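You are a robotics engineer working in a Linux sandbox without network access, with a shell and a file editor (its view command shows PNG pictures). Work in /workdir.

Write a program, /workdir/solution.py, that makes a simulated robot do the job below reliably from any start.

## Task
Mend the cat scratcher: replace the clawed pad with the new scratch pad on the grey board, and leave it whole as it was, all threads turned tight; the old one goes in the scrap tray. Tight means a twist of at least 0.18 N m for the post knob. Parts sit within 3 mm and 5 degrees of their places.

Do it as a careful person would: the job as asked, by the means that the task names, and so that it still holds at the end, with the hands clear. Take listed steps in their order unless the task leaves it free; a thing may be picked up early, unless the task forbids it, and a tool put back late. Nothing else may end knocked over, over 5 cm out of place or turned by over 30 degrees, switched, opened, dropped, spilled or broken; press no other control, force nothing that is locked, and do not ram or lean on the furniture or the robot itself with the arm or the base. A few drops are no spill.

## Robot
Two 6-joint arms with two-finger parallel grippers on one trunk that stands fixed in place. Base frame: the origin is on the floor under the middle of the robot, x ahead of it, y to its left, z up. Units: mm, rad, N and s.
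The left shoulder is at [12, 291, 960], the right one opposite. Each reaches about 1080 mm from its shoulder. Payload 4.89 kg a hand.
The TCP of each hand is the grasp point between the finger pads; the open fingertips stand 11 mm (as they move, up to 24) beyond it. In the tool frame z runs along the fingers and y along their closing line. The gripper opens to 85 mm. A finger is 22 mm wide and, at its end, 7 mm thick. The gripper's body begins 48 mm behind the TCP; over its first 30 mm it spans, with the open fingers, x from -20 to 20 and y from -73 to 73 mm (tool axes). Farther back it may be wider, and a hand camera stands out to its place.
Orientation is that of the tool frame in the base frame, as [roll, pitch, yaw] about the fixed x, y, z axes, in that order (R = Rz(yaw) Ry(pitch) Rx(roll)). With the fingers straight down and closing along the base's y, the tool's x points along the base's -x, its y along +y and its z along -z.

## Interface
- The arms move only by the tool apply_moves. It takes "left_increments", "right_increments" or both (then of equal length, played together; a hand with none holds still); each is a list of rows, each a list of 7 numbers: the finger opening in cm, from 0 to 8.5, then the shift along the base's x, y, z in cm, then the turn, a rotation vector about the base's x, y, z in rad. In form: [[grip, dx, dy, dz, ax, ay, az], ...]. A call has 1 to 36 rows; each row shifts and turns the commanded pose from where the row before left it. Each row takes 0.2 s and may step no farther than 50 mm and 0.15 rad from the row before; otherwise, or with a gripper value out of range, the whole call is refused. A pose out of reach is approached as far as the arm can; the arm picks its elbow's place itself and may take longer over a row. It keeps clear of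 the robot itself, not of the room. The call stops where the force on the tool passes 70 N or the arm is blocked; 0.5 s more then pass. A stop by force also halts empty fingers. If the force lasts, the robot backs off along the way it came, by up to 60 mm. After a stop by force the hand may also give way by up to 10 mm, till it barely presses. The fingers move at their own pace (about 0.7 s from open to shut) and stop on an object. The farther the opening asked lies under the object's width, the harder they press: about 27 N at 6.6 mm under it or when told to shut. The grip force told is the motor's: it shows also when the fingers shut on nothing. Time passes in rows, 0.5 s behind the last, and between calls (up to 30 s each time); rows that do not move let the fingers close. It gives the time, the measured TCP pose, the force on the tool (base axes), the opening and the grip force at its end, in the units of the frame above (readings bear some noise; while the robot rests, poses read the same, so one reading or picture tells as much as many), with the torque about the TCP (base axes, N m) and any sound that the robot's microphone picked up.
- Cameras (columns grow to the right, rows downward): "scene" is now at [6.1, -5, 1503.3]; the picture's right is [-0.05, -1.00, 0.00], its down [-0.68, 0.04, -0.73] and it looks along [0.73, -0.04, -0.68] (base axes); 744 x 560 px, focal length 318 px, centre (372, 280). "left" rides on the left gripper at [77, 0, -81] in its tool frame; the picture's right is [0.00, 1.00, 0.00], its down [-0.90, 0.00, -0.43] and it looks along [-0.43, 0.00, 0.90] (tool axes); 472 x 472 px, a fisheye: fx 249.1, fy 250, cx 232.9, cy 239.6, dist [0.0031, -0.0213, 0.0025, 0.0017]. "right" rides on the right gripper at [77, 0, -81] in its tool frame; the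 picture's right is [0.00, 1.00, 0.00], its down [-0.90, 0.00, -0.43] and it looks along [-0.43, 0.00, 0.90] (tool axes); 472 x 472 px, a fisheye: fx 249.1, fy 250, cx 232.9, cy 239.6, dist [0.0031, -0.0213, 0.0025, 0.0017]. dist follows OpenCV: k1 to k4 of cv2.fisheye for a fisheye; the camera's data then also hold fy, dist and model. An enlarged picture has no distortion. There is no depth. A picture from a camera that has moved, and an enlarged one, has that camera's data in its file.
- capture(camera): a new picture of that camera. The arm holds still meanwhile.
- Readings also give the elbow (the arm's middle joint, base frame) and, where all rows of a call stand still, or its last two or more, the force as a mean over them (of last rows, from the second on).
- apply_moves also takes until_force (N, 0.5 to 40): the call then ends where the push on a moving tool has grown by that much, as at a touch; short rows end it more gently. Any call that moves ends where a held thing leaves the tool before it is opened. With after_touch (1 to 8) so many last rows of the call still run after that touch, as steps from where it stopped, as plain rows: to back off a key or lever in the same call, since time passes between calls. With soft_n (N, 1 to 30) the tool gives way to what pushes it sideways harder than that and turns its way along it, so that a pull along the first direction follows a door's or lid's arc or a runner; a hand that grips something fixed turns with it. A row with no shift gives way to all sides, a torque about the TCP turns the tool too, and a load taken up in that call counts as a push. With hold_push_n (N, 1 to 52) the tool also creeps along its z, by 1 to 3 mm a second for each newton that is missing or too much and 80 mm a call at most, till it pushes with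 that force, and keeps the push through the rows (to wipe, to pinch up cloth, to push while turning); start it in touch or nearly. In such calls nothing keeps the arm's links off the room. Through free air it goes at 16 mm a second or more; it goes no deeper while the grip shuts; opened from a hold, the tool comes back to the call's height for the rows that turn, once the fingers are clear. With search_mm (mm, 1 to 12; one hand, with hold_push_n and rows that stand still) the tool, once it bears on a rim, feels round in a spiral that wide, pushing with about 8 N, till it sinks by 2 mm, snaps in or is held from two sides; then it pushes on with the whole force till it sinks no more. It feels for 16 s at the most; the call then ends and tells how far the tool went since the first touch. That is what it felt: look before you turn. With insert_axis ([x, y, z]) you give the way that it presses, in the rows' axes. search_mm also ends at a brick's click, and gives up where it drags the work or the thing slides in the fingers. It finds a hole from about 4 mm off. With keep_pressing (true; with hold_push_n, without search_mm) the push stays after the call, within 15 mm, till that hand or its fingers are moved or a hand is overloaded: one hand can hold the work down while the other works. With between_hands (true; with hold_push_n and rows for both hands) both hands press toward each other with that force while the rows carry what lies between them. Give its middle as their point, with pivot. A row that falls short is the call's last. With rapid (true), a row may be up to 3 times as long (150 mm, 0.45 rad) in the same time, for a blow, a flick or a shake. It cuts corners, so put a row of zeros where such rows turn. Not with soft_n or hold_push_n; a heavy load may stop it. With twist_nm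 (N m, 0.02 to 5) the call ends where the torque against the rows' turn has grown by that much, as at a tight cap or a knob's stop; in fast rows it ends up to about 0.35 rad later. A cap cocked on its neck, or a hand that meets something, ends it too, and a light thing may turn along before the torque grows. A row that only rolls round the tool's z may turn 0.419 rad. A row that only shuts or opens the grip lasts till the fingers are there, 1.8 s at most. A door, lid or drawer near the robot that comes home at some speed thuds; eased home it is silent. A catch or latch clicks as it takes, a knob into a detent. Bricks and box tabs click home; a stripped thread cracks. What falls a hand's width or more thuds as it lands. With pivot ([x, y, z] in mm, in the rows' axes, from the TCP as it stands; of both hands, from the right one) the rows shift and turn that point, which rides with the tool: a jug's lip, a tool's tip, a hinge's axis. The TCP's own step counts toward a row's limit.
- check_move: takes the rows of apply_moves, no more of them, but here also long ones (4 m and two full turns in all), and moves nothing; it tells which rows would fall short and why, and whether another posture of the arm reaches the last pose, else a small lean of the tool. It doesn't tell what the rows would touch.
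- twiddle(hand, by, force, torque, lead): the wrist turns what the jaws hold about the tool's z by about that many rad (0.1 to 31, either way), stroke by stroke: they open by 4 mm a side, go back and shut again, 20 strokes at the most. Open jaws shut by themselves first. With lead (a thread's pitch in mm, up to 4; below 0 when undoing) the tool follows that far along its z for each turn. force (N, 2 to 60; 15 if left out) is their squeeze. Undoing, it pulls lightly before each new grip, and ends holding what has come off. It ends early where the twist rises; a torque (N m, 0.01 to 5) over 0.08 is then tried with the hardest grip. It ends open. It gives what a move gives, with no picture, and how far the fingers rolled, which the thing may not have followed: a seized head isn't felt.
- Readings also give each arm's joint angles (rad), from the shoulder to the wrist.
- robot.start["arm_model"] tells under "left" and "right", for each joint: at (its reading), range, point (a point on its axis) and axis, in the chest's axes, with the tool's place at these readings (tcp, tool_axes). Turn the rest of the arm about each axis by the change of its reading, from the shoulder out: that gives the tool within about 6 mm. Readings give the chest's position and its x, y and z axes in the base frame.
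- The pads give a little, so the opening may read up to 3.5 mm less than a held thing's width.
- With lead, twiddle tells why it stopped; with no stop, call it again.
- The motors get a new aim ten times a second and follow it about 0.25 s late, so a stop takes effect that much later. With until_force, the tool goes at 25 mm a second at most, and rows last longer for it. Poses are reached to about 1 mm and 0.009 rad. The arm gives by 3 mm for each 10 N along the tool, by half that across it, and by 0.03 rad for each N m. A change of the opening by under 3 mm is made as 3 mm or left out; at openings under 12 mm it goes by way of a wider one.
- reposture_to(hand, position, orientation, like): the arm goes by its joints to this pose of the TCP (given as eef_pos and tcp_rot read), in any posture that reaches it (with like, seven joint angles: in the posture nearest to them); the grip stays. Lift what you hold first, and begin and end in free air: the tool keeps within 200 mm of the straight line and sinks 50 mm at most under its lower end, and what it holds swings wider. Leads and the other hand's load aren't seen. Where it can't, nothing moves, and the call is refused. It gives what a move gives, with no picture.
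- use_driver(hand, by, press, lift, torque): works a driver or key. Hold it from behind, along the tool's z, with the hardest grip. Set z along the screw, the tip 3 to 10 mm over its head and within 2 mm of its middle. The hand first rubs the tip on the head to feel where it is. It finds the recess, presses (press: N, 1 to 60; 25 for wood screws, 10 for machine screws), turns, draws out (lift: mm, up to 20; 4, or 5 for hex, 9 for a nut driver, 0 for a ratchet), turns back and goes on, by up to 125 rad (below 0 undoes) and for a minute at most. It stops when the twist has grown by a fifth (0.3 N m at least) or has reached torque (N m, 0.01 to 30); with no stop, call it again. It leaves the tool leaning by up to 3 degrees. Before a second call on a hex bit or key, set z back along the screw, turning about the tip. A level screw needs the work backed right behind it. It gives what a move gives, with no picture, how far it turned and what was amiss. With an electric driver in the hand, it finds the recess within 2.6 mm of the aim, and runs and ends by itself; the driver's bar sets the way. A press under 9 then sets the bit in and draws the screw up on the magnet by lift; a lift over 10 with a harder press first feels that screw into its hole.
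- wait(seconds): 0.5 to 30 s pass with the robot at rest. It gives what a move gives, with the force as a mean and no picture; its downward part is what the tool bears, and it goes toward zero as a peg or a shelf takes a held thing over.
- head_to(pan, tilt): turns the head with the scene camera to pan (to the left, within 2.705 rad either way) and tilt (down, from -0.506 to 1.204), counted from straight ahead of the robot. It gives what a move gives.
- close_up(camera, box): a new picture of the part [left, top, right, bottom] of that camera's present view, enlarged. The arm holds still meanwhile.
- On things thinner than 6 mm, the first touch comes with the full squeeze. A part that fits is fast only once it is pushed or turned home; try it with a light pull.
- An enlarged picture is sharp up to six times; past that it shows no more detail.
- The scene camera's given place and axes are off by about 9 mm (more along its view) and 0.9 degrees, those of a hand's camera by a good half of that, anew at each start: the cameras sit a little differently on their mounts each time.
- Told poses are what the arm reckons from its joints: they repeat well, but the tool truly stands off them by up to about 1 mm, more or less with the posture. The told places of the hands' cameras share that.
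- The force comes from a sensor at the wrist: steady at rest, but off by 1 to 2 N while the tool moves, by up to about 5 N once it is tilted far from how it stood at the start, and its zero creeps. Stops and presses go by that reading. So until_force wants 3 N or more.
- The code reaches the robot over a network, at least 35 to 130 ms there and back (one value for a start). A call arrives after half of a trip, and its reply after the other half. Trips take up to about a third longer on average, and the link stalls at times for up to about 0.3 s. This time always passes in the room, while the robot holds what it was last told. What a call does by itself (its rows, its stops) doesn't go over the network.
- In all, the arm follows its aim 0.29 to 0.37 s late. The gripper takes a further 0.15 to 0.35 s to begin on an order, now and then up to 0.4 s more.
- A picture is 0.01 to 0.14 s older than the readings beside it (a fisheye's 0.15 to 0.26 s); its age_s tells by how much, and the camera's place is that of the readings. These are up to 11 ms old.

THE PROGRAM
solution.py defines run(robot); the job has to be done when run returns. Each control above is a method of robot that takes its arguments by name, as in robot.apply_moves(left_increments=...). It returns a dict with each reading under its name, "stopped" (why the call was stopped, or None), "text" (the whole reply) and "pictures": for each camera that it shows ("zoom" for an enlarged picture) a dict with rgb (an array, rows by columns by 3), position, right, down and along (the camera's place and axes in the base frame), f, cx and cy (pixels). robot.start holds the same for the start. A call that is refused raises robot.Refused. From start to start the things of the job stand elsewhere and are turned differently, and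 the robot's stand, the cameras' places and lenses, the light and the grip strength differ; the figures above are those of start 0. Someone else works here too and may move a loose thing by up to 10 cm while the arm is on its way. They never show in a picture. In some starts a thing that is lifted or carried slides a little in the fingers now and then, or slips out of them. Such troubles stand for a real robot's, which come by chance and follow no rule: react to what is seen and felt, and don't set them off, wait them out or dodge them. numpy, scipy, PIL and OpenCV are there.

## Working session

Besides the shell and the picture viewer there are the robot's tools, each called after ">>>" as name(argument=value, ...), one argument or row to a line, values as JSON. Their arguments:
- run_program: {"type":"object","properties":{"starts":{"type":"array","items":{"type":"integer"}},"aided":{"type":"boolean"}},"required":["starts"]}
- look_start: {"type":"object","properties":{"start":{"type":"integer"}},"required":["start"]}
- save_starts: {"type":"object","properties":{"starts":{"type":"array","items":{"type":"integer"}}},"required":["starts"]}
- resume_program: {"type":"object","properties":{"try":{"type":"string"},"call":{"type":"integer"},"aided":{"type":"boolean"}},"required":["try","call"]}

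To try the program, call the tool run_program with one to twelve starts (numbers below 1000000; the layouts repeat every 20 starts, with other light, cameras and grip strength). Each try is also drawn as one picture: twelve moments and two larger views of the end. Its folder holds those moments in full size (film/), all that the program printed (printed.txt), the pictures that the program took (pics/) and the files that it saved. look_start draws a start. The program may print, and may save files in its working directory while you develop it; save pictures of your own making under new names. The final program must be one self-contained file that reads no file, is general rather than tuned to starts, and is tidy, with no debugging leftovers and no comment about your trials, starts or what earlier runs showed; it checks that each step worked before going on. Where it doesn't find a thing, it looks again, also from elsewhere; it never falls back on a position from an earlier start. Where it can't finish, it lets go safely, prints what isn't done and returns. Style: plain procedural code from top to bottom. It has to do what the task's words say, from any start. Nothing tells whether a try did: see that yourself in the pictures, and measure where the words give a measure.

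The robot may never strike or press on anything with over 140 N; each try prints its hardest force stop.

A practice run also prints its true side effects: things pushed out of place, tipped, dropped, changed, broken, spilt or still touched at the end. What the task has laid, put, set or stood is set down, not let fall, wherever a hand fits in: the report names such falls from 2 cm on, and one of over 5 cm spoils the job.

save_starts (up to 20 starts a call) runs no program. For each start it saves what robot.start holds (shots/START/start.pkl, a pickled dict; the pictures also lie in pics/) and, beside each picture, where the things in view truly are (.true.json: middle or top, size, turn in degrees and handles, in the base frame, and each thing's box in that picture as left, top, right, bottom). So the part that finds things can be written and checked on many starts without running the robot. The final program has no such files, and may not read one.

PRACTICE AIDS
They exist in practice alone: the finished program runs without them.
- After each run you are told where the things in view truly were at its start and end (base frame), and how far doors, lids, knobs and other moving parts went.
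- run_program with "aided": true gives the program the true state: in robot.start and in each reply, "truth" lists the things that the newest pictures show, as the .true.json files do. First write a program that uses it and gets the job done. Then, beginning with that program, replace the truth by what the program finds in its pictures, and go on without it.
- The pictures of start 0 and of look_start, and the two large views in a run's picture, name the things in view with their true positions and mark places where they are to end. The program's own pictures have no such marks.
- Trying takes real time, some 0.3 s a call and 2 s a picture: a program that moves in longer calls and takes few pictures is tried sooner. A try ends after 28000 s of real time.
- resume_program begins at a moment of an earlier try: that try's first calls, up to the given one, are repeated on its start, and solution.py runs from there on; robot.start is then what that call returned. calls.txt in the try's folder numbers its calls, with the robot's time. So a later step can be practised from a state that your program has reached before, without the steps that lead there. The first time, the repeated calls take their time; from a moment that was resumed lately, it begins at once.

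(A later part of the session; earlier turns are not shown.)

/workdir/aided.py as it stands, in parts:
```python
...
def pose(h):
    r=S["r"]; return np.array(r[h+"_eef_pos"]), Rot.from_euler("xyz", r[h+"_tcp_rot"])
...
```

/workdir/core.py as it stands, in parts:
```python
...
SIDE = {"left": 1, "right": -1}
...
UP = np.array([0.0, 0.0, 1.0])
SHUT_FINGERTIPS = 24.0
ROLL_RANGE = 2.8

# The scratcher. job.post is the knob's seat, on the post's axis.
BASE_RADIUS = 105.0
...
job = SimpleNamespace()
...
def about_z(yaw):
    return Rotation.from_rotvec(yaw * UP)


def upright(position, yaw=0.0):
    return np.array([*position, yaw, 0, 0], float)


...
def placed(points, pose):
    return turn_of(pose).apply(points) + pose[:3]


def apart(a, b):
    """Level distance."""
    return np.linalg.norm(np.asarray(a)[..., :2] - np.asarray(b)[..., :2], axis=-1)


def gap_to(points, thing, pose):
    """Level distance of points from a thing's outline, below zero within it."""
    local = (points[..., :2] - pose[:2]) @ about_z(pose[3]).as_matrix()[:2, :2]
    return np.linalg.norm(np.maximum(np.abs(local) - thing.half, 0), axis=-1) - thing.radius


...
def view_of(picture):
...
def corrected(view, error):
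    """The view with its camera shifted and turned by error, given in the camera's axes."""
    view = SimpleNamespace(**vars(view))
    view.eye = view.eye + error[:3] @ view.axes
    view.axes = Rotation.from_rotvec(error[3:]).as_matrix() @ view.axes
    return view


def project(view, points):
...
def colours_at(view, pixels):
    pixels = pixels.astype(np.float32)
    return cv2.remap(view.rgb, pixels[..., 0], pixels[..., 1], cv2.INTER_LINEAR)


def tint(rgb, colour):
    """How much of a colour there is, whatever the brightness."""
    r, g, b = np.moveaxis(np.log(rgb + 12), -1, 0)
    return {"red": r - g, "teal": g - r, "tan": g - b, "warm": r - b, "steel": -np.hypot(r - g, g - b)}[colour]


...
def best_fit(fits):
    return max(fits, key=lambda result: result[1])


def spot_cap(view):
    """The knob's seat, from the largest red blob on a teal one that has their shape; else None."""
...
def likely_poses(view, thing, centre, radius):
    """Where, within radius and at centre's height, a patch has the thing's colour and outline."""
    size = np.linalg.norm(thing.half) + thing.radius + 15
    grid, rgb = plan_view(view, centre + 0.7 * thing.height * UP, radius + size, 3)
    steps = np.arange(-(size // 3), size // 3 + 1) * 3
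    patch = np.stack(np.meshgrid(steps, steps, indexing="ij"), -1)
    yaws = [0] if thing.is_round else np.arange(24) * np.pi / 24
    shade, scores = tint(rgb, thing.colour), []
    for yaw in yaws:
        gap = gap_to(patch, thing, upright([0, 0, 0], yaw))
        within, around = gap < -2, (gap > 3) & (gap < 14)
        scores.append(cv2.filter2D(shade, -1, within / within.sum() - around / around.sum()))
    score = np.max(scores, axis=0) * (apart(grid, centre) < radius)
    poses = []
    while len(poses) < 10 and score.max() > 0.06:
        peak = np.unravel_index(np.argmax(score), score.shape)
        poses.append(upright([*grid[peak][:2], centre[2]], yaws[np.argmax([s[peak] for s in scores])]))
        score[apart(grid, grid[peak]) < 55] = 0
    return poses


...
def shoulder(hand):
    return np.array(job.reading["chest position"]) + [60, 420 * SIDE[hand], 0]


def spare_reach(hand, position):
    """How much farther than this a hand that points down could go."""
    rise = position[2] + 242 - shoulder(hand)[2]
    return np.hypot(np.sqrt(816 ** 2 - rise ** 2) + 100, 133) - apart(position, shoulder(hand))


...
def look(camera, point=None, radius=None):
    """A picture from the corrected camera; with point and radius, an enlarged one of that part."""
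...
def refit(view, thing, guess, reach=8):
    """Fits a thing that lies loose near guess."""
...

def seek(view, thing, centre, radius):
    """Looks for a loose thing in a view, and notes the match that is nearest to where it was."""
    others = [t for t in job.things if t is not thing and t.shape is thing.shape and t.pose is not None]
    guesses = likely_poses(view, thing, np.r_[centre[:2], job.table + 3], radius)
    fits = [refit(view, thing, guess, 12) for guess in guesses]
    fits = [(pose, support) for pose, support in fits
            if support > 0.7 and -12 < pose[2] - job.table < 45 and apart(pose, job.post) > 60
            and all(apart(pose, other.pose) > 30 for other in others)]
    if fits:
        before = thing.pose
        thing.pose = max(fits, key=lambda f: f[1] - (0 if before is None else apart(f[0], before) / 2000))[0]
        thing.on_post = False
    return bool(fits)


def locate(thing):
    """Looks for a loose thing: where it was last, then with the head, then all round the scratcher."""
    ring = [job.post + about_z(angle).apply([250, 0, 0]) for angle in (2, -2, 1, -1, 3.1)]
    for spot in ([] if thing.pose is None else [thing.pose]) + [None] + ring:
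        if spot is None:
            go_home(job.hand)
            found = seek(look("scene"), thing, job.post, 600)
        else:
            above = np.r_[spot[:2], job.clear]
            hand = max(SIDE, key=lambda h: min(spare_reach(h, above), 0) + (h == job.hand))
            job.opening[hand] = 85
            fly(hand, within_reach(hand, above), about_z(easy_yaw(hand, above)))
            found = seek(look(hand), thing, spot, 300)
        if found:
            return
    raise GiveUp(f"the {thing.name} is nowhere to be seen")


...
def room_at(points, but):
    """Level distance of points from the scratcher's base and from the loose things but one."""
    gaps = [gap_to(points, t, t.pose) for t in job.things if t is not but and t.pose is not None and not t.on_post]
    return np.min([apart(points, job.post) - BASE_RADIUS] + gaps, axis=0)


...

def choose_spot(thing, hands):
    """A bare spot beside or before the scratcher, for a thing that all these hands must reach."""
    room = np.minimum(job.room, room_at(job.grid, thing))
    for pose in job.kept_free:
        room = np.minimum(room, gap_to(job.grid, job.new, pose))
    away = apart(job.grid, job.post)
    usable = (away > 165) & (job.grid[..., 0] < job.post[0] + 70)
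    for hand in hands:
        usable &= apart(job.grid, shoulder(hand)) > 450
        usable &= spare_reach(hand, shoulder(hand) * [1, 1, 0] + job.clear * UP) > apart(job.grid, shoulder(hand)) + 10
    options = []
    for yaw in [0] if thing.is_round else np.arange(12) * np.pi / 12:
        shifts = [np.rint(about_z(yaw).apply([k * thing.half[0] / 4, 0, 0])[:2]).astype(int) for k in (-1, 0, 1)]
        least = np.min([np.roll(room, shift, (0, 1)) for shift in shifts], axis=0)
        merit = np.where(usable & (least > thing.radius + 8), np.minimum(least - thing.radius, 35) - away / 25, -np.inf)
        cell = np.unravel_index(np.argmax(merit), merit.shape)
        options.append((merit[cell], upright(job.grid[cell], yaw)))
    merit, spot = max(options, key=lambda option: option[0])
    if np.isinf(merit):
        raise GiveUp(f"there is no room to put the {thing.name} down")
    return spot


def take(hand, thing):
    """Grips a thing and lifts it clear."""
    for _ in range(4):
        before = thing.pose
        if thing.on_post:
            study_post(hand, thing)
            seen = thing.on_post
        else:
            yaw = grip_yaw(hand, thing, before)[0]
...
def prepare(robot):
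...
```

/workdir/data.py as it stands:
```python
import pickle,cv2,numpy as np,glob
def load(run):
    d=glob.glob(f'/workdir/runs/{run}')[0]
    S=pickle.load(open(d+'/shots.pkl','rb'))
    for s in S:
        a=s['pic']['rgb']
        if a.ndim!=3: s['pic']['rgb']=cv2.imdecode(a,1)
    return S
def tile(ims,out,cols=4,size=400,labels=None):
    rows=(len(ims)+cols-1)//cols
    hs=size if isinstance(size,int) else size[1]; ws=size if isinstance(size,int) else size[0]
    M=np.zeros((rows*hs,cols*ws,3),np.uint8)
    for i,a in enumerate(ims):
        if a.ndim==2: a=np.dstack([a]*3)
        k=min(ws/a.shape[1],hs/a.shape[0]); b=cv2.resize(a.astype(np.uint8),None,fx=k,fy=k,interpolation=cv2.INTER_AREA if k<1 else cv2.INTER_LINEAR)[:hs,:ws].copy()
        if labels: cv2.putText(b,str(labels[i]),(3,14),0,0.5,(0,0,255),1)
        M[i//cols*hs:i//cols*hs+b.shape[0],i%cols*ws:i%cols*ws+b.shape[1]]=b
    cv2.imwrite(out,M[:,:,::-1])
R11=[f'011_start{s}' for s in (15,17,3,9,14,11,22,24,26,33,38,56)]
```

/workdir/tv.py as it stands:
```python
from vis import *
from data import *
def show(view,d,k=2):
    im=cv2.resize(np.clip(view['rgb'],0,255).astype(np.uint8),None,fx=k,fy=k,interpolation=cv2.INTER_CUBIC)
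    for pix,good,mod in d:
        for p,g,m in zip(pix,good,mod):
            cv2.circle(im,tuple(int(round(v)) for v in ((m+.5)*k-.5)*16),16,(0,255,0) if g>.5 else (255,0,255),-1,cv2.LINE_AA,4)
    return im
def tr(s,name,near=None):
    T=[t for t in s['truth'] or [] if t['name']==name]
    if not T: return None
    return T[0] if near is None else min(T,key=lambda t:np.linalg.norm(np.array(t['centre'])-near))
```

View /workdir/v/a.png

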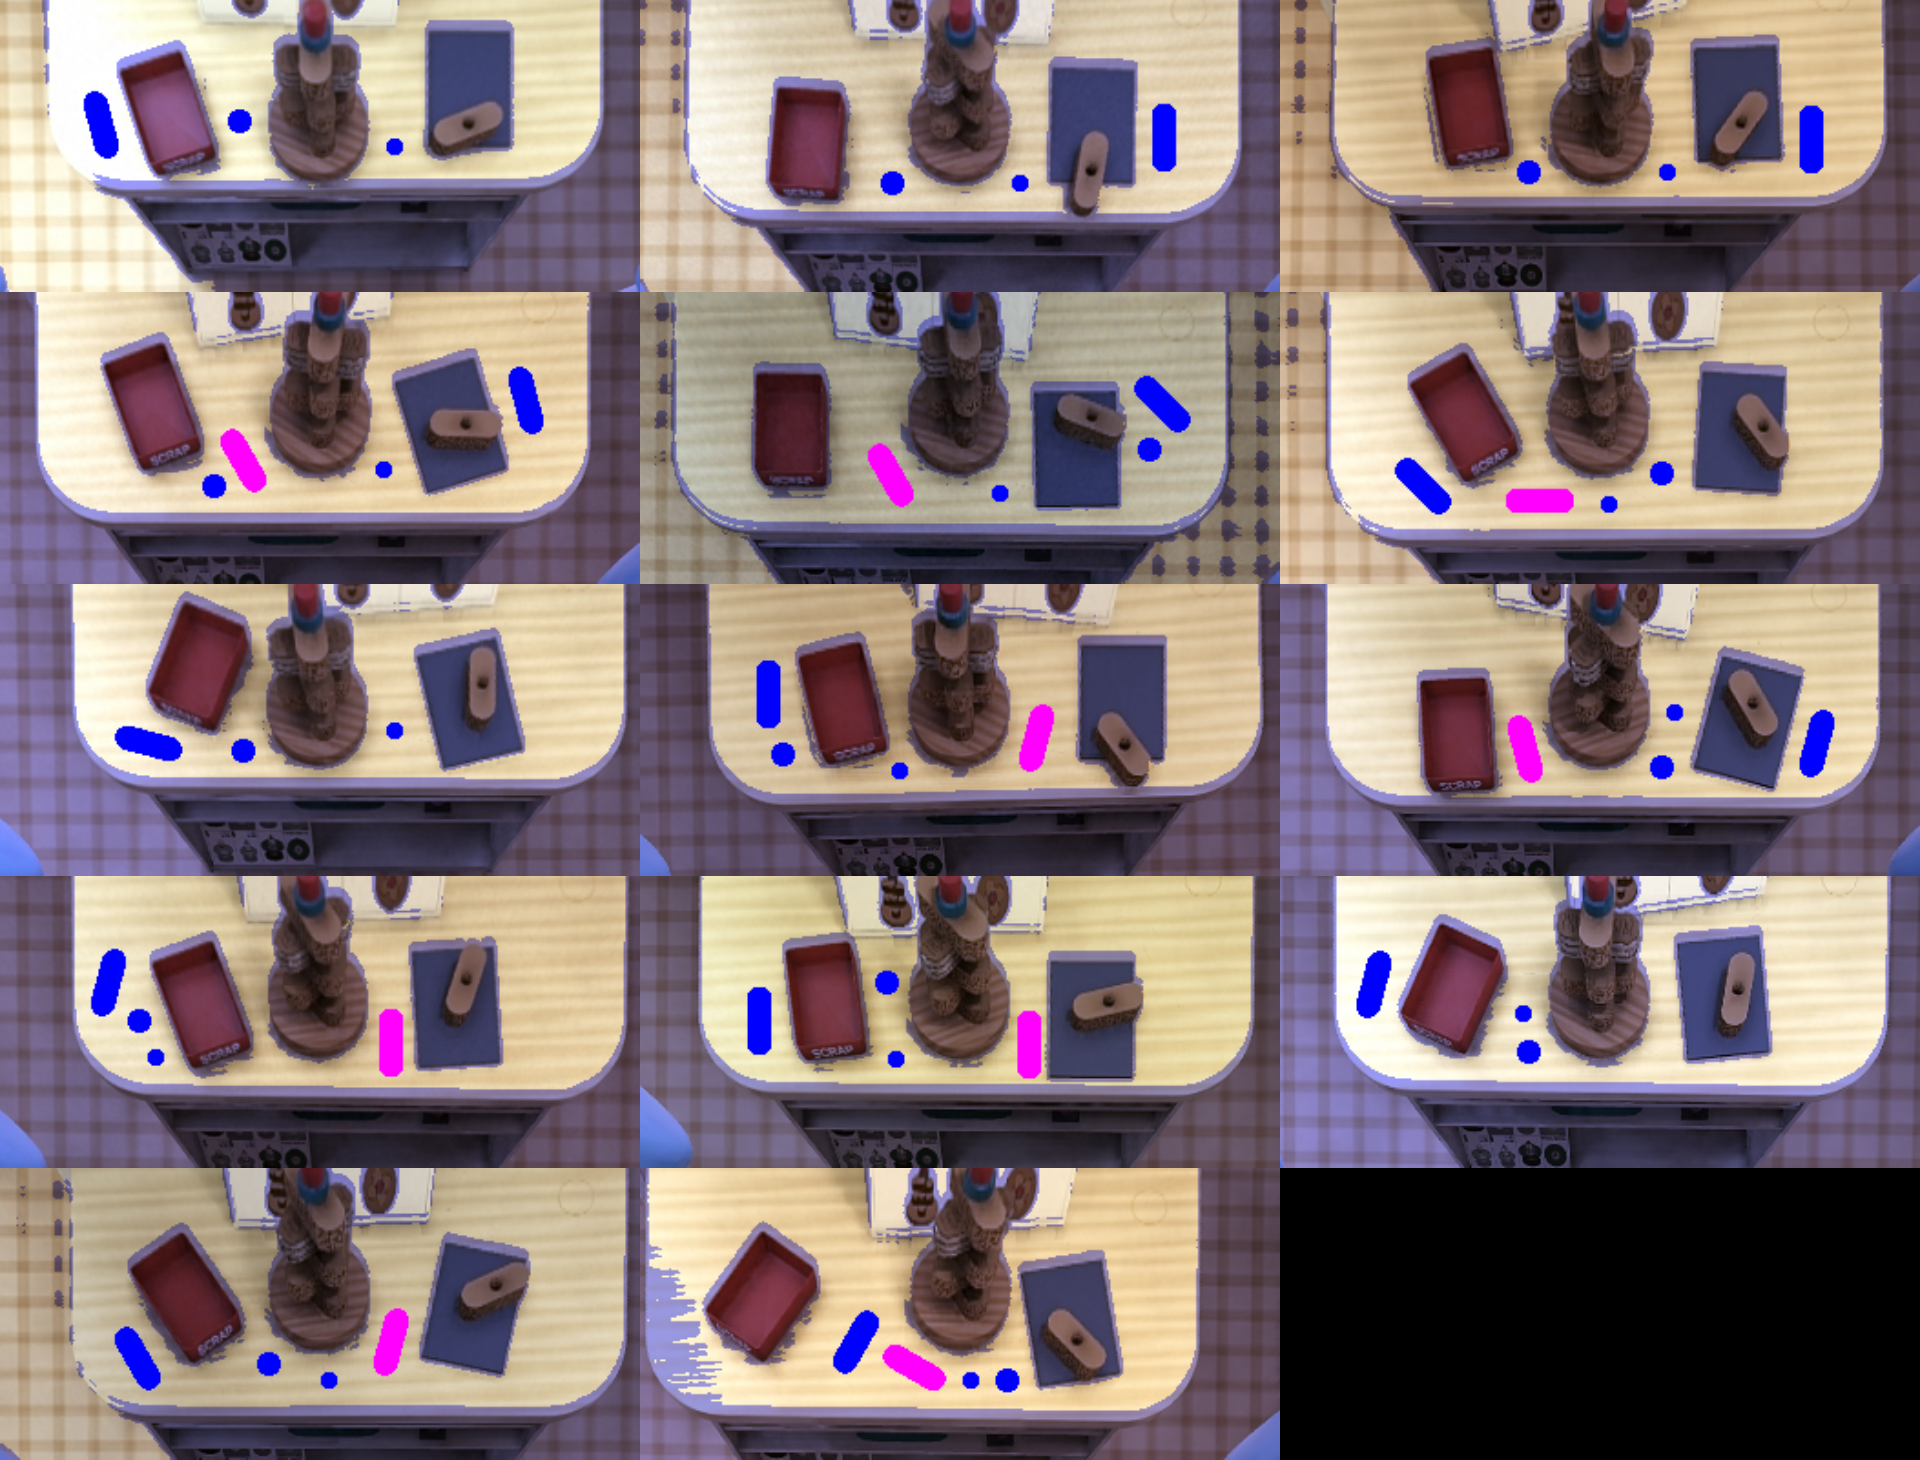

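```bash
cd /workdir; cat > t12.py <<'E'
import core as C, pickle, time
from core import *
from data import *
from tv import tr
FIX=pickle.load(open('fix.pkl','rb'))
class RB: pass
for r in R11+['009_start1','009_start5']:
    S=load(r);post=FIX[r,'right'][1]
    rb=RB();rb.start=pickle.load(open('shots/0/start.pkl','rb'));prepare(rb)
    cap=spot_cap(view_of(S[2]['pic'])) if r>'01' else spot_cap(view_of(S[1]['pic']))
    job.post=post;job.table=post[2]-194;job.clear=post[2]+64
    new=tr(S[1],'scratch pad',[780,-300,760])
    for k in (0,1):
        sc=view_of(S[k]['pic']);sc.eye+=post-cap
        G=likely_poses(sc,job.new,np.r_[post[:2],743],600)
        out=[]
        for i,g in enumerate(G):
            p,s=refit(sc,job.new,g,12)
            if s>0.5 or apart(p,new['centre'])<40: out.append((i,tuple(int(v) for v in p[:3]),round(float(s),2),'T' if apart(p,new['centre'])<40 else ''))
        print(r,sc.rgb.shape[:2],round(sc.focal[0]),out)
E
python t12.py
```

```text
011_start15 (560, 744) 304 [(0, (998, 167, 738), 0.65, ''), (1, (706, -301, 744), 0.91, 'T'), (2, (998, -48, 739), 0.63, ''), (3, (978, 163, 744), 0.66, ''), (5, (840, 372, 734), 0.73, ''), (8, (852, 8, 742), 0.52, '')]
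011_start15 (560, 744) 517 [(0, (1009, 164, 735), 0.55, ''), (1, (701, -300, 748), 0.93, 'T'), (2, (991, -45, 740), 0.59, ''), (3, (844, 373, 729), 0.55, ''), (4, (970, 151, 742), 0.53, '')]
011_start17 (560, 744) 361 [(0, (682, -285, 735), 0.95, 'T'), (1, (1046, 116, 735), 0.65, ''), (2, (1015, -76, 741), 0.63, ''), (3, (647, -274, 759), 0.59, 'T'), (7, (977, 31, 739), 0.6, ''), (9, (888, -42, 749), 0.65, '')]
011_start17 (560, 744) 517 [(0, (681, -286, 734), 0.88, 'T'), (1, (1042, 119, 734), 0.56, ''), (2, (993, -80, 751), 0.67, ''), (3, (652, -272, 754), 0.48, 'T'), (7, (967, 32, 748), 0.55, ''), (8, (1371, -51, 741), 0.74, '')]
011_start3 (560, 744) 281 [(0, (800, -387, 735), 0.97, 'T'), (1, (1058, 22, 736), 0.67, ''), (2, (1096, -160, 741), 0.62, ''), (3, (795, -385, 740), 0.96, 'T'), (4, (1360, 116, 750), 0.66, ''), (5, (999, 26, 739), 0.57, ''), (7, (1196, 98, 741), 0.84, ''), (8, (718, -348, 748), 0.64, ''), (9, (936, -165, 740), 0.6, '')]
011_start3 (560, 744) 518 [(0, (795, -386, 740), 0.9, 'T'), (1, (1097, -174, 736), 0.58, ''), (2, (1055, 26, 734), 0.61, ''), (6, (1010, 31, 741), 0.55, ''), (8, (1191, 97, 745), 0.57, ''), (9, (894, -158, 749), 0.54, '')]
011_start9 (560, 744) 373 [(0, (1047, 90, 736), 0.64, ''), (1, (754, -368, 740), 0.51, 'T'), (2, (1018, 77, 741), 0.52, ''), (3, (1084, -109, 741), 0.73, ''), (6, (1205, 172, 740), 0.55, ''), (7, (957, -110, 741), 0.54, ''), (9, (927, 321, 732), 0.74, '')]
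011_start9 (560, 744) 517 [(0, (1051, 94, 732), 0.57, ''), (1, (753, -368, 743), 0.59, 'T'), (2, (1087, -108, 739), 0.72, ''), (4, (749, -405, 741), 0.39, 'T'), (5, (1201, 170, 742), 0.64, ''), (8, (956, -84, 747), 0.56, ''), (9, (914, 316, 741), 0.79, '')]
011_start14 (560, 744) 306 [(0, (1053, 144, 737), 0.63, ''), (1, (793, -291, 743), 0.8, 'T'), (2, (1013, -78, 739), 0.59, ''), (4, (1018, 133, 743), 0.57, ''), (6, (769, -331, 736), 0.73, ''), (8, (972, 4, 741), 0.68, '')]
011_start14 (560, 744) 516 [(0, (1044, 144, 742), 0.67, ''), (1, (792, -283, 744), 0.53, 'T'), (2, (1004, -80, 742), 0.62, '')]
011_start11 (560, 744) 387 [(0, (1053, -102, 739), 0.7, ''), (1, (806, -290, 753), 0.6, 'T'), (2, (1386, 215, 747), 0.55, ''), (3, (1398, -41, 746), 0.86, ''), (5, (1038, 108, 740), 0.54, ''), (6, (770, -321, 748), 0.43, 'T'), (7, (983, 50, 743), 0.58, ''), (8, (1209, 195, 742), 0.67, ''), (9, (1229, 514, 741), 0.55, '')]
011_start11 (560, 744) 517 [(0, (1043, -93, 740), 0.57, ''), (1, (801, -292, 745), 0.93, 'T'), (2, (1393, 219, 746), 0.52, ''), (4, (1407, -41, 743), 0.86, ''), (5, (1028, 127, 736), 0.7, ''), (6, (1225, 521, 739), 0.66, ''), (9, (991, 48, 739), 0.59, '')]
011_start22 (560, 744) 300 [(0, (797, -286, 735), 0.89, 'T'), (1, (1032, -208, 738), 0.74, ''), (2, (1022, -2, 735), 0.64, ''), (3, (820, -290, 733), 0.58, 'T'), (5, (994, -1, 746), 0.64, ''), (7, (1185, 60, 743), 0.75, ''), (8, (870, 62, 740), 0.59, '')]
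011_start22 (560, 744) 517 [(0, (792, -279, 740), 0.94, 'T'), (1, (1038, -220, 736), 0.67, ''), (2, (1027, 1, 738), 0.6, ''), (4, (806, -293, 724), 0.75, 'T'), (6, (1186, 63, 742), 0.58, ''), (8, (880, 55, 738), 0.52, '')]
011_start24 (560, 744) 304 [(0, (1031, -176, 739), 0.8, ''), (1, (1052, 18, 737), 0.7, ''), (2, (682, -304, 747), 0.95, 'T'), (3, (1229, 88, 742), 0.81, ''), (4, (623, -317, 746), 0.54, ''), (7, (925, 45, 743), 0.58, ''), (8, (1192, -362, 744), 0.51, ''), (9, (1201, -31, 741), 0.65, '')]
011_start24 (560, 744) 517 [(0, (1018, -181, 740), 0.54, ''), (1, (679, -304, 749), 0.88, 'T'), (2, (1051, 31, 746), 0.58, ''), (3, (1227, 85, 742), 0.56, ''), (6, (1197, 463, 749), 0.56, ''), (7, (1190, -361, 746), 0.56, '')]
011_start26 (560, 744) 346 [(0, (1071, 63, 737), 0.6, ''), (1, (1005, -128, 746), 0.64, ''), (2, (766, -367, 737), 0.53, 'T'), (3, (995, -7, 740), 0.64, ''), (4, (787, -342, 741), 0.52, 'T'), (7, (1247, 128, 742), 0.72, ''), (8, (940, -12, 741), 0.64, ''), (9, (959, -111, 744), 0.69, '')]
011_start26 (560, 744) 517 [(0, (1049, 70, 742), 0.63, ''), (1, (784, -371, 743), 0.95, 'T'), (2, (1004, -132, 744), 0.55, ''), (3, (996, -8, 740), 0.53, ''), (5, (1252, 131, 739), 0.55, ''), (6, (955, -110, 742), 0.6, ''), (7, (940, -11, 739), 0.54, ''), (8, (1024, 51, 741), 0.56, '')]
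011_start33 (560, 744) 353 [(0, (812, -244, 745), 0.91, 'T'), (1, (1032, -100, 738), 0.7, ''), (2, (829, -248, 741), 0.66, 'T'), (4, (918, 31, 744), 0.59, ''), (6, (1196, 196, 743), 0.78, ''), (7, (1060, 107, 739), 0.79, ''), (8, (877, 356, 731), 0.85, '')]
011_start33 (560, 744) 517 [(0, (812, -246, 744), 0.93, 'T'), (1, (1029, -97, 739), 0.67, ''), (2, (821, -247, 749), 0.63, 'T'), (6, (1196, 196, 742), 0.6, ''), (7, (1048, 108, 748), 0.64, ''), (8, (1367, 76, 741), 0.55, ''), (9, (879, 354, 729), 0.63, '')]
011_start38 (560, 744) 386 [(0, (989, 215, 736), 0.7, ''), (1, (754, -238, 748), 0.96, 'T'), (3, (958, 27, 749), 0.71, ''), (4, (987, 128, 738), 0.58, ''), (5, (1328, 69, 745), 0.84, ''), (6, (948, 198, 745), 0.6, ''), (7, (1146, 299, 743), 0.74, ''), (9, (1336, -65, 745), 0.72, '')]
011_start38 (560, 744) 517 [(0, (990, 214, 734), 0.53, ''), (2, (757, -239, 745), 0.89, 'T'), (4, (977, 121, 748), 0.67, ''), (5, (1323, 69, 748), 0.79, ''), (6, (1143, 298, 745), 0.6, ''), (7, (947, 197, 744), 0.57, ''), (9, (1340, -60, 743), 0.68, '')]
011_start56 (560, 744) 387 [(0, (788, -278, 738), 0.94, 'T'), (1, (1042, -230, 740), 0.52, ''), (2, (793, -280, 734), 0.94, 'T'), (3, (1037, -34, 732), 0.61, ''), (5, (989, -35, 742), 0.62, ''), (6, (1190, 36, 742), 0.64, ''), (8, (929, -4, 744), 0.61, ''), (9, (794, 383, 739), 0.59, '')]
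011_start56 (560, 744) 516 [(0, (792, -280, 733), 0.92, 'T'), (1, (1055, -242, 741), 0.61, ''), (2, (783, -280, 732), 0.6, 'T'), (3, (1047, -35, 730), 0.67, ''), (5, (987, -37, 743), 0.59, ''), (7, (1188, 35, 742), 0.54, ''), (9, (1028, -227, 748), 0.51, '')]
009_start1 (560, 744) 350 [(0, (1250, 479, 743), 0.71, ''), (1, (1049, -87, 743), 0.76, ''), (2, (1066, 120, 740), 0.72, ''), (3, (826, -295, 747), 0.61, 'T'), (4, (1395, 228, 749), 0.57, ''), (5, (1413, -26, 745), 0.84, ''), (6, (979, 13, 744), 0.56, ''), (7, (1010, 126, 742), 0.69, ''), (8, (838, -318, 743), 0.98, 'T'), (9, (1218, 212, 743), 0.66, '')]
009_start1 (560, 744) 516 [(0, (1248, 503, 738), 0.64, ''), (1, (1050, -85, 741), 0.64, ''), (2, (1065, 126, 737), 0.64, ''), (3, (825, -286, 750), 0.5, 'T'), (5, (980, 10, 738), 0.5, ''), (6, (1417, -27, 744), 0.87, ''), (7, (845, -333, 742), 0.51, 'T'), (8, (1016, 126, 737), 0.67, ''), (9, (1225, 213, 739), 0.61, '')]
009_start5 (560, 744) 334 [(0, (1051, -49, 736), 0.87, ''), (1, (1384, 11, 735), 0.55, ''), (2, (1046, -262, 737), 0.65, ''), (3, (738, -381, 745), 0.76, 'T'), (4, (1410, -250, 744), 0.81, ''), (5, (1009, -50, 741), 0.62, ''), (6, (734, -334, 733), 0.73, ''), (7, (1023, -90, 747), 0.55, ''), (8, (1209, 6, 742), 0.67, ''), (9, (1237, -442, 747), 0.65, '')]
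009_start5 (560, 744) 516 [(0, (1054, -51, 731), 0.58, ''), (1, (731, -377, 744), 0.96, 'T'), (3, (1048, -262, 735), 0.56, ''), (4, (1395, -250, 751), 0.75, ''), (7, (1208, 5, 743), 0.55, '')]
```

```bash
cd /workdir; python - <<'E'
s=open('core.py').read()
s=s.replace('''    return {"red": r - g, "teal": g - r, "tan": g - b, "warm": r - b, "steel": -np.hypot(r - g, g - b)}[colour]
''','''    return {"red": r - g, "teal": g - r, "warm": r - b,
            "tan": np.minimum(r - g, g - b), "steel": -np.hypot(r - g, g - b)}[colour]
''')
open('core.py','w').write(s)
E
sed -i 's/if s>0.5 or apart/if (s>0.5 and max(spare_reach(h,p+[0,0,120]) for h in SIDE)>-35) or apart/' t12.py; python t12.py
```

```text
Traceback (most recent call last):
  File "/workdir/t12.py", line 19, in <module>
    if (s>0.5 and max(spare_reach(h,p+[0,0,120]) for h in SIDE)>-35) or apart(p,new['centre'])<40: out.append((i,tuple(int(v) for v in p[:3]),round(float(s),2),'T' if apart(p,new['centre'])<40 else ''))
                  ~~~^^^^^^^^^^^^^^^^^^^^^^^^^^^^^^^^^^^^^^^^^^
  File "/workdir/t12.py", line 19, in <genexpr>
    if (s>0.5 and max(spare_reach(h,p+[0,0,120]) for h in SIDE)>-35) or apart(p,new['centre'])<40: out.append((i,tuple(int(v) for v in p[:3]),round(float(s),2),'T' if apart(p,new['centre'])<40 else ''))
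                                    ~^~~~~~~~~~
ValueError: operands could not be broadcast together with shapes (6,) (3,) 
```

```bash
cd /workdir; sed -i 's/h,p+\[0,0,120\]/h,p[:3]+[0,0,120]/' t12.py; python t12.py
```

```text
011_start15 (560, 744) 304 [(0, (840, 372, 734), 0.73, ''), (8, (729, -315, 726), 0.67, 'T'), (9, (846, 16, 747), 0.54, '')]
011_start15 (560, 744) 517 [(0, (844, 373, 729), 0.55, ''), (8, (701, -300, 748), 0.93, 'T')]
011_start17 (560, 744) 361 [(4, (671, -285, 730), 0.86, 'T')]
011_start17 (560, 744) 517 [(4, (672, -286, 732), 0.69, 'T')]
011_start3 (560, 744) 281 [(0, (600, -44, 742), 0.93, ''), (4, (800, -387, 735), 0.97, 'T'), (7, (795, -385, 740), 0.97, 'T'), (8, (600, 10, 742), 0.93, ''), (9, (934, 208, 737), 0.97, '')]
011_start3 (560, 744) 518 [(0, (612, -59, 725), 0.93, ''), (3, (795, -386, 739), 0.89, 'T'), (6, (610, 7, 728), 0.93, ''), (8, (767, -370, 745), 0.64, 'T'), (9, (613, -120, 724), 0.93, '')]
011_start9 (560, 744) 373 [(3, (927, 321, 732), 0.74, ''), (6, (749, -369, 745), 0.6, 'T')]
011_start9 (560, 744) 517 [(4, (915, 316, 741), 0.79, ''), (7, (749, -368, 745), 0.48, 'T'), (9, (479, 36, 742), 0.69, '')]
011_start14 (560, 744) 306 [(8, (792, -290, 743), 0.8, 'T')]
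011_start14 (560, 744) 516 [(7, (791, -280, 746), 0.55, 'T')]
011_start11 (560, 744) 387 [(4, (932, 390, 733), 0.98, ''), (6, (783, -290, 739), 0.53, 'T'), (8, (480, 106, 741), 0.54, '')]
011_start11 (560, 744) 517 [(4, (933, 390, 732), 0.95, ''), (7, (801, -293, 745), 0.98, 'T')]
011_start22 (560, 744) 300 [(3, (797, -286, 736), 0.89, 'T')]
011_start22 (560, 744) 517 [(4, (792, -279, 740), 0.93, 'T')]
011_start24 (560, 744) 304 [(5, (888, 321, 733), 0.93, ''), (9, (475, 64, 741), 0.71, '')]
011_start24 (560, 744) 517 [(5, (887, 320, 732), 0.82, '')]
011_start26 (560, 744) 346 [(4, (770, -348, 743), 0.55, 'T'), (6, (833, 267, 735), 0.96, '')]
011_start26 (560, 744) 517 [(5, (762, -355, 747), 0.46, 'T')]
011_start33 (560, 744) 353 [(1, (812, -244, 745), 0.91, 'T'), (2, (874, 352, 734), 0.87, ''), (7, (829, -248, 741), 0.66, 'T')]
011_start33 (560, 744) 517 [(0, (812, -246, 744), 0.89, 'T'), (4, (879, 354, 729), 0.63, ''), (7, (820, -247, 749), 0.64, 'T')]
011_start38 (560, 744) 386 [(0, (877, 379, 734), 0.95, ''), (6, (562, 108, 728), 0.71, ''), (8, (733, -244, 746), 0.54, 'T')]
011_start38 (560, 744) 517 [(1, (878, 380, 732), 0.77, ''), (2, (561, 73, 727), 0.72, ''), (7, (731, -246, 746), 0.48, 'T'), (9, (810, 407, 748), 0.6, '')]
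011_start56 (560, 744) 387 [(2, (788, -278, 738), 0.94, 'T'), (6, (782, -281, 731), 0.74, 'T')]
011_start56 (560, 744) 516 [(2, (792, -280, 734), 0.9, 'T'), (6, (788, -282, 734), 0.61, 'T'), (9, (849, 360, 736), 0.62, '')]
009_start1 (560, 744) 350 [(5, (835, -317, 745), 0.98, 'T'), (6, (918, 390, 732), 0.95, '')]
009_start1 (560, 744) 516 [(6, (837, -319, 744), 0.89, 'T'), (7, (919, 391, 731), 0.9, '')]
009_start5 (560, 744) 334 [(5, (860, 356, 735), 0.63, ''), (6, (932, 304, 734), 0.84, ''), (9, (709, -364, 744), 0.6, 'T')]
009_start5 (560, 744) 516 [(7, (931, 305, 733), 0.83, '')]
```

```bash
cd /workdir; cat > t13.py <<'E'
import pickle
from core import *
from data import *
from tv import tr
FIX=pickle.load(open('fix.pkl','rb'))
def feat(v,P):
    c=np.median(colours_at(v,project(v,np.array(P,float))[None])[0],axis=0);r,g,b=np.log(c+12)
    return f"{r-g:5.2f} {g-b:5.2f} {c.mean():3.0f}"
print('run   padtop | table | tray floor | board | base')
for r in R11+['009_start1','009_start5']:
    S=load(r);post=FIX[r,'right'][1]
    cap=spot_cap(view_of(S[2]['pic'])) if r>'01' else spot_cap(view_of(S[1]['pic']))
    new=tr(S[1],'scratch pad',[780,-300,760]);tray=tr(S[1],'scrap');board=tr(S[1],'grey board')
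    V=[view_of(S[1]['pic'])];V[0].eye+=post-cap
    V+=[corrected(view_of(s['pic']),FIX[r,s['hand']][0]) for s in S if s['tag']=='new high']
    for v in V:
        P=upright(np.array(new['centre'])-[0,0,15],np.radians(new['yaw']))
        print(r[4:],feat(v,placed([[x,y,30] for x in(-50,-35,35,50) for y in(-8,0,8)],P)),'|',feat(v,[post+[-90,y,-194] for y in (-150,-140,140,150)]),'|',feat(v,[np.array(tray['top'])+[x,0,-30] for x in(0,10,20)]),'|',feat(v,[np.array(board['centre'])+[x,y,3] for x in(-80,80) for y in (-50,50)]),'|',feat(v,[post+[-70,y,-164] for y in(-50,50)]))
E
python t13.py
```

```text
run   padtop | table | tray floor | board | baseTraceback (most recent call last):
  File "/workdir/t13.py", line 18, in <module>
    print(r[4:],feat(v,placed([[x,y,30] for x in(-50,-35,35,50) for y in(-8,0,8)],P)),'|',feat(v,[post+[-90,y,-194] for y in (-150,-140,140,150)]),'|',feat(v,[np.array(tray['top'])+[x,0,-30] for x in(0,10,20)]),'|',feat(v,[np.array(board['centre'])+[x,y,3] for x in(-80,80) for y in (-50,50)]),'|',feat(v,[post+[-70,y,-164] for y in(-50,50)]))
                                                                                                                                                                                                                                        ~~~~~^^^^^^^^^^
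TypeError: 'NoneType' object is not subscriptable
```

```bash
cd /workdir; sed -i "s/feat(v,\[np.array(board\['centre'\])+\[x,y,3\] for x in(-80,80) for y in (-50,50)\])/board and feat(v,[np.array(board['centre'])+[x,y,3] for x in(-80,80) for y in (-50,50)])/" t13.py; python t13.py
```

```text
run   padtop | table | tray floor | board | base
start15  0.19  0.48 173 |  0.03  0.15 230 |  0.43  0.09 180 | None |  0.23  0.43 151
start15  0.30  0.52 109 |  0.10  0.21  95 |  0.00  0.00   0 | None |  0.00  0.00   0
start17  0.22  0.45 160 |  0.07  0.14 209 |  0.64  0.08 134 | None |  0.23  0.36 148
start17  0.27  0.44 117 |  0.07  0.14 197 |  0.00  0.00   0 | None |  0.23  0.33 147
start3  0.28  0.54 148 |  0.13  0.24 188 |  0.90  0.29  94 | None |  0.31  0.47 131
start3  0.29  0.52  99 |  0.08  0.20  88 |  0.00  0.00   0 | None |  0.27  0.45 117
start9  0.26  0.51 157 |  0.09  0.19 208 |  0.65  0.15 139 | None |  0.28  0.43 147
start9  0.29  0.52 110 |  0.15  0.27 142 |  0.32  0.48  67 | None |  0.30  0.46 107
start14  0.18  0.42 127 |  0.04  0.11 172 |  0.78  0.15  81 | None |  0.23  0.36 105
start14  0.26  0.45 113 |  0.08  0.13 106 |  0.04  0.23  77 | None |  0.06  0.05  43
start11  0.24  0.51 154 |  0.09  0.21 197 |  0.81  0.22 108 | None |  0.30  0.46 126
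start11  0.28  0.50 111 |  0.08  0.17 201 |  0.29  0.44  82 | None |  0.27  0.41 136
start22  0.24  0.49 161 |  0.08  0.18 212 |  0.74  0.17 120 | None |  0.29  0.45 134
start22  0.25  0.51  95 |  0.05  0.16  91 |  0.00  0.00   0 | None |  0.30  0.53  86
start24  0.26  0.51 151 |  0.13  0.23 177 |  0.84  0.25 100 | None |  0.32  0.47 129
start24  0.28  0.49 124 |  0.08  0.17 207 |  0.27  0.39  46 | None |  0.26  0.39 159
start26  0.24  0.50 154 |  0.09  0.19 197 |  0.75  0.18 113 | None |  0.29  0.45 129
start26  0.24  0.47 111 |  0.04  0.17 205 |  0.19  0.40 176 | None |  0.23  0.38 151
start33  0.28  0.54 144 |  0.13  0.24 168 |  0.64  0.18 128 | None |  0.30  0.46 128
start33  0.33  0.52 110 |  0.11  0.20  93 |  0.00  0.00   0 | None |  0.30  0.43 119
start38  0.23  0.60 155 |  0.07  0.26 201 |  0.68  0.27 122 | None |  0.28  0.55 133
start38  0.30  0.58 111 |  0.07  0.25 103 |  0.00  0.00   0 | None |  0.00  0.00   0
start56  0.20  0.45 172 |  0.04  0.12 233 |  0.60  0.10 148 | None |  0.22  0.38 165
start56  0.24  0.47 135 |  0.10  0.22 206 |  0.00  0.00   0 | None |  0.24  0.41 149
start1  0.23  0.49 141 |  0.08  0.17 182 |  0.84  0.23  90 | None |  0.26  0.40 125
start5  0.27  0.56 163 |  0.12  0.27 200 |  0.72  0.21 132 | None |  0.33  0.52 133
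```

```bash
cd /workdir; sed -i 's/"tan": np.minimum(r - g, g - b)/"tan": np.clip(g - b, 0.25, 0.55)/' core.py; python t12.py
```

```text
011_start15 (560, 744) 304 [(0, (704, -300, 746), 0.91, 'T'), (5, (708, -51, 749), 0.67, ''), (7, (710, -310, 743), 0.59, 'T'), (8, (643, -9, 739), 0.58, ''), (9, (666, -41, 745), 0.61, '')]
011_start15 (560, 744) 517 [(1, (700, -300, 748), 0.93, 'T'), (3, (845, 0, 731), 0.51, ''), (4, (709, -316, 745), 0.56, 'T'), (5, (965, 146, 742), 0.53, ''), (6, (706, -49, 742), 0.64, ''), (9, (651, -35, 741), 0.7, '')]
011_start17 (560, 744) 361 [(0, (680, -284, 737), 0.96, 'T'), (2, (683, -285, 733), 0.96, 'T'), (5, (891, -43, 747), 0.62, '')]
011_start17 (560, 744) 517 [(0, (673, -278, 744), 0.87, 'T'), (3, (693, -289, 732), 0.74, 'T'), (9, (911, -45, 741), 0.53, '')]
011_start3 (560, 744) 281 [(0, (798, -387, 737), 0.97, 'T'), (5, (740, -40, 745), 0.6, ''), (6, (816, -396, 731), 0.87, 'T'), (7, (940, -121, 746), 0.58, ''), (8, (723, -100, 745), 0.59, '')]
011_start3 (560, 744) 518 [(0, (795, -386, 740), 0.9, 'T'), (6, (924, -140, 746), 0.6, ''), (9, (721, -98, 744), 0.51, '')]
011_start9 (560, 744) 373 [(0, (778, -379, 741), 0.97, 'T'), (4, (811, -140, 744), 0.72, ''), (6, (734, -69, 741), 0.62, ''), (8, (729, -108, 737), 0.54, ''), (9, (782, -448, 743), 0.58, '')]
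011_start9 (560, 744) 517 [(0, (777, -379, 741), 0.93, 'T'), (6, (736, -63, 737), 0.56, ''), (7, (800, -141, 750), 0.53, '')]
011_start14 (560, 744) 306 [(0, (817, -299, 741), 0.83, 'T'), (4, (769, 12, 734), 0.63, ''), (7, (733, -20, 746), 0.7, ''), (8, (898, -43, 741), 0.6, '')]
011_start14 (560, 744) 516 [(0, (816, -299, 741), 0.95, 'T'), (6, (755, -32, 744), 0.54, ''), (7, (831, 9, 748), 0.66, '')]
011_start11 (560, 744) 387 [(1, (803, -292, 745), 0.98, 'T'), (4, (769, 50, 740), 0.58, ''), (5, (775, 87, 734), 0.57, ''), (8, (795, -6, 745), 0.61, ''), (9, (849, -13, 746), 0.65, '')]
011_start11 (560, 744) 517 [(1, (802, -293, 744), 0.96, 'T'), (5, (787, 96, 726), 0.55, ''), (8, (768, 41, 741), 0.59, ''), (9, (861, -11, 744), 0.67, '')]
011_start22 (560, 744) 300 [(0, (809, -289, 732), 0.92, 'T'), (4, (819, -291, 735), 0.63, 'T'), (7, (885, 72, 741), 0.59, ''), (8, (674, 58, 745), 0.65, ''), (9, (757, 5, 743), 0.69, '')]
011_start22 (560, 744) 517 [(0, (793, -279, 739), 0.94, 'T'), (9, (683, 30, 741), 0.57, '')]
011_start24 (560, 744) 304 [(1, (682, -304, 748), 0.94, 'T'), (3, (776, -26, 742), 0.62, ''), (4, (925, 45, 743), 0.58, ''), (5, (699, 67, 742), 0.54, ''), (7, (699, 15, 745), 0.65, ''), (8, (623, -317, 746), 0.54, ''), (9, (888, 321, 733), 0.93, '')]
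011_start24 (560, 744) 517 [(1, (679, -304, 750), 0.89, 'T'), (3, (776, -29, 748), 0.64, ''), (4, (914, 20, 742), 0.57, ''), (6, (705, 11, 739), 0.63, ''), (9, (720, 111, 744), 0.57, '')]
011_start26 (560, 744) 346 [(1, (787, -371, 741), 0.96, 'T'), (4, (720, -47, 736), 0.61, ''), (7, (714, -101, 743), 0.62, '')]
011_start26 (560, 744) 517 [(0, (784, -371, 743), 0.95, 'T'), (5, (955, -110, 742), 0.57, ''), (7, (718, -79, 737), 0.52, ''), (9, (801, -118, 743), 0.58, '')]
011_start33 (560, 744) 353 [(0, (814, -245, 742), 0.94, 'T'), (4, (906, 30, 744), 0.67, ''), (5, (868, -265, 747), 0.83, ''), (6, (697, 77, 743), 0.59, ''), (7, (694, 28, 748), 0.71, ''), (8, (757, -7, 743), 0.66, '')]
011_start33 (560, 744) 517 [(0, (812, -245, 744), 0.93, 'T'), (4, (911, 30, 739), 0.59, ''), (5, (868, -263, 745), 0.51, ''), (9, (753, -9, 746), 0.74, '')]
011_start38 (560, 744) 386 [(1, (756, -238, 746), 0.96, 'T'), (5, (877, 379, 733), 0.84, ''), (7, (913, 123, 751), 0.56, ''), (8, (674, 67, 754), 0.58, ''), (9, (948, 198, 745), 0.6, '')]
011_start38 (560, 744) 517 [(1, (758, -240, 744), 0.9, 'T'), (5, (878, 380, 732), 0.77, ''), (7, (921, 123, 745), 0.66, ''), (8, (706, 100, 737), 0.58, ''), (9, (947, 198, 744), 0.56, '')]
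011_start56 (560, 744) 387 [(1, (790, -279, 736), 0.94, 'T'), (8, (781, -47, 748), 0.67, ''), (9, (700, 3, 743), 0.53, '')]
011_start56 (560, 744) 516 [(1, (794, -281, 732), 0.92, 'T'), (6, (801, -282, 739), 0.55, 'T'), (8, (780, -48, 748), 0.57, '')]
009_start1 (560, 744) 350 [(2, (837, -318, 743), 0.97, 'T'), (8, (769, 49, 738), 0.59, ''), (9, (846, -339, 742), 0.63, 'T')]
009_start1 (560, 744) 516 [(3, (839, -320, 742), 0.93, 'T'), (7, (768, 51, 740), 0.53, '')]
009_start5 (560, 744) 334 [(0, (732, -376, 744), 0.97, 'T'), (4, (755, -94, 746), 0.57, '')]
009_start5 (560, 744) 516 [(0, (731, -377, 744), 0.96, 'T'), (6, (778, -115, 735), 0.56, ''), (9, (872, 349, 733), 0.65, '')]
```

```bash
cd /workdir; python - <<'E'
s=open('core.py').read()
s=s.replace('''    poses = []
    while len(poses) < 10 and score.max() > 0.06:
''','''    poses, least = [], max(0.06, 0.4 * score.max())
    while len(poses) < 10 and score.max() > least:
''')
s=s.replace('''            if support > 0.7 and -12 < pose[2] - job.table < 45 and apart(pose, job.post) > 60
''','''            if support > 0.75 and -15 < pose[2] - job.table < 45 and apart(pose, job.post) > 70
            and max(spare_reach(hand, pose[:3] + 120 * UP) for hand in SIDE) > -35
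''')
open('core.py','w').write(s)
E
sed -i 's/s>0.5 and/s>0.7 and/' t12.py; python t12.py
```

```text
011_start15 (560, 744) 304 [(0, (704, -300, 746), 0.91, 'T'), (7, (710, -310, 743), 0.59, 'T')]
011_start15 (560, 744) 517 [(1, (700, -300, 748), 0.93, 'T'), (4, (709, -316, 745), 0.56, 'T')]
011_start17 (560, 744) 361 [(0, (680, -284, 737), 0.96, 'T'), (2, (683, -285, 733), 0.96, 'T')]
011_start17 (560, 744) 517 [(0, (673, -278, 744), 0.87, 'T'), (3, (693, -289, 732), 0.74, 'T')]
011_start3 (560, 744) 281 [(0, (798, -387, 737), 0.97, 'T'), (6, (816, -396, 731), 0.87, 'T')]
011_start3 (560, 744) 518 [(0, (795, -386, 740), 0.9, 'T')]
011_start9 (560, 744) 373 [(0, (778, -379, 741), 0.97, 'T'), (4, (811, -140, 744), 0.72, '')]
011_start9 (560, 744) 517 [(0, (777, -379, 741), 0.93, 'T')]
011_start14 (560, 744) 306 [(0, (817, -299, 741), 0.83, 'T')]
011_start14 (560, 744) 516 [(0, (816, -299, 741), 0.95, 'T')]
011_start11 (560, 744) 387 [(1, (803, -292, 745), 0.98, 'T')]
011_start11 (560, 744) 517 [(1, (802, -293, 744), 0.96, 'T')]
011_start22 (560, 744) 300 [(0, (809, -289, 732), 0.92, 'T'), (4, (819, -291, 735), 0.63, 'T')]
011_start22 (560, 744) 517 [(0, (793, -279, 739), 0.94, 'T')]
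011_start24 (560, 744) 304 [(1, (682, -304, 748), 0.94, 'T'), (9, (888, 321, 733), 0.93, '')]
011_start24 (560, 744) 517 [(1, (679, -304, 750), 0.89, 'T')]
011_start26 (560, 744) 346 [(1, (787, -371, 741), 0.96, 'T')]
011_start26 (560, 744) 517 [(0, (784, -371, 743), 0.95, 'T')]
011_start33 (560, 744) 353 [(0, (814, -245, 742), 0.94, 'T'), (5, (868, -265, 747), 0.83, ''), (7, (694, 28, 748), 0.71, '')]
011_start33 (560, 744) 517 [(0, (812, -245, 744), 0.93, 'T'), (9, (753, -9, 746), 0.74, '')]
011_start38 (560, 744) 386 [(1, (756, -238, 746), 0.96, 'T'), (5, (877, 379, 733), 0.84, '')]
011_start38 (560, 744) 517 [(1, (758, -240, 744), 0.9, 'T'), (5, (878, 380, 732), 0.77, '')]
011_start56 (560, 744) 387 [(1, (790, -279, 736), 0.94, 'T')]
011_start56 (560, 744) 516 [(1, (794, -281, 732), 0.92, 'T'), (6, (801, -282, 739), 0.55, 'T')]
009_start1 (560, 744) 350 [(2, (837, -318, 743), 0.97, 'T'), (9, (846, -339, 742), 0.63, 'T')]
009_start1 (560, 744) 516 [(3, (839, -320, 742), 0.93, 'T')]
009_start5 (560, 744) 334 [(0, (732, -376, 744), 0.97, 'T')]
009_start5 (560, 744) 516 [(0, (731, -377, 744), 0.96, 'T')]
```

```bash
cd /workdir; python - <<'E'
s=open('core.py').read()
old=s[s.index('def seek(view'):s.index('def locate(')]
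new='''def seek(view, thing, centre, radius):
    """Looks for a loose thing in a view, and notes the best match, the nearer to where it was the better."""
    others = [t for t in job.things if t is not thing and t.shape is thing.shape and t.pose is not None]
    matches = []
    for rank, guess in enumerate(likely_poses(view, thing, np.r_[centre[:2], job.table + 3], radius)):
        pose, support = refit(view, thing, guess, 12)
        lies_free = -15 < pose[2] - job.table < 45 and apart(pose, job.post) > 70
        near = max(spare_reach(hand, pose[:3] + 120 * UP) for hand in SIDE) > -35
        if support > 0.72 and lies_free and near and all(apart(pose, other.pose) > 30 for other in others):
            strayed = 0 if thing.pose is None else apart(pose, thing.pose)
            matches.append((pose, support - 0.02 * rank - strayed / 2000))
    if matches:
        thing.pose, thing.on_post = best_fit(matches)[0], False
    return bool(matches)


'''
s=s.replace(old,new)
s=s.replace('''            found = seek(look("scene"), thing, job.post, 600)
''','''            found = (seek(look("scene"), thing, job.post, 600)
                     and seek(look("scene", thing.pose[:3], 200), thing, thing.pose, 50))
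''')
old=s[s.index('def choose_spot('):s.index('def take(')]
new='''def choose_spot(thing, hands):
    """A bare spot beside or before the scratcher, for a thing that all these hands must reach; else None."""
    room = np.minimum(job.room, room_at(job.grid, thing) - FINGER_ROOM)
    for pose in job.kept_free:
        room = np.minimum(room, gap_to(job.grid, job.new, pose) - FINGER_ROOM)
    usable = job.grid[..., 0] < job.post[0] + 70
    for hand in hands:
        stretch = apart(job.grid, shoulder(hand))
        usable &= (stretch > 450) & (stretch < spare_reach(hand, np.r_[shoulder(hand)[:2], job.clear]) - 10)
    options = []
    for yaw in [0] if thing.is_round else np.arange(12) * np.pi / 12:
        shifts = [np.rint(about_z(yaw).apply([k * thing.half[0] / 4, 0, 0])[:2]).astype(int) for k in (-1, 0, 1)]
        margin = np.min([np.roll(room, shift, (0, 1)) for shift in shifts], axis=0) - thing.radius
        merit = np.where(usable & (margin > 2), np.minimum(margin, 25) - apart(job.grid, job.post) / 25, -np.inf)
        cell = np.unravel_index(np.argmax(merit), merit.shape)
        options.append((upright(job.grid[cell], yaw), merit[cell]))
    spot, merit = best_fit(options)
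    return None if np.isinf(merit) else spot


'''
s=s.replace(old,new)
s=s.replace('ROLL_RANGE = 2.8\n','ROLL_RANGE = 2.8\nFINGER_ROOM = 16.0\n')
open('core.py','w').write(s)
E
grep -n "choose_spot\|kept_free" core.py; cat reach.py | head -30
```

```text
636:def choose_spot(thing, hands):
639:    for pose in job.kept_free:
752:        spot = choose_spot(thing, [hand]) if spot is None else spot
757:        job.kept_free.append(spot)
861:                job.kept_free = []
862:                park(hands[0], choose_spot(thing, SIDE))
996:    job.hand, job.held, job.clear, job.kept_free = "left", None, 0, []
1044:        job.kept_free = [choose_spot(new_pad("pad"), SIDE)]
import json,pickle,numpy as np
def truth(s):
    seen={}
    for c in ['scene','left','right']:
        for t in json.load(open(f'shots/{s}/pics/000_{c}.true.json'))['things']:
            seen[(t['name'],tuple(t.get('centre',t.get('top'))))]=t
    return list(seen.values())
if __name__=='__main__':
  for s in range(20):
    T=truth(s)
    post=[t for t in T if t['name']=='post knob'][0]['centre']
    tray=[t for t in T if t['name']=='scrap'][0]['top']
    new=[t for t in T if t['name']=='scratch pad' and t['centre'][2]<770][0]['centre']
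    d=lambda p,y:int(np.hypot(p[0]-60,p[1]-y))
    print(s,'post R,L',d(post,-420),d(post,420),'tray R,L',d(tray,-420),d(tray,420),'new R,L',d(new,-420),d(new,420))
```

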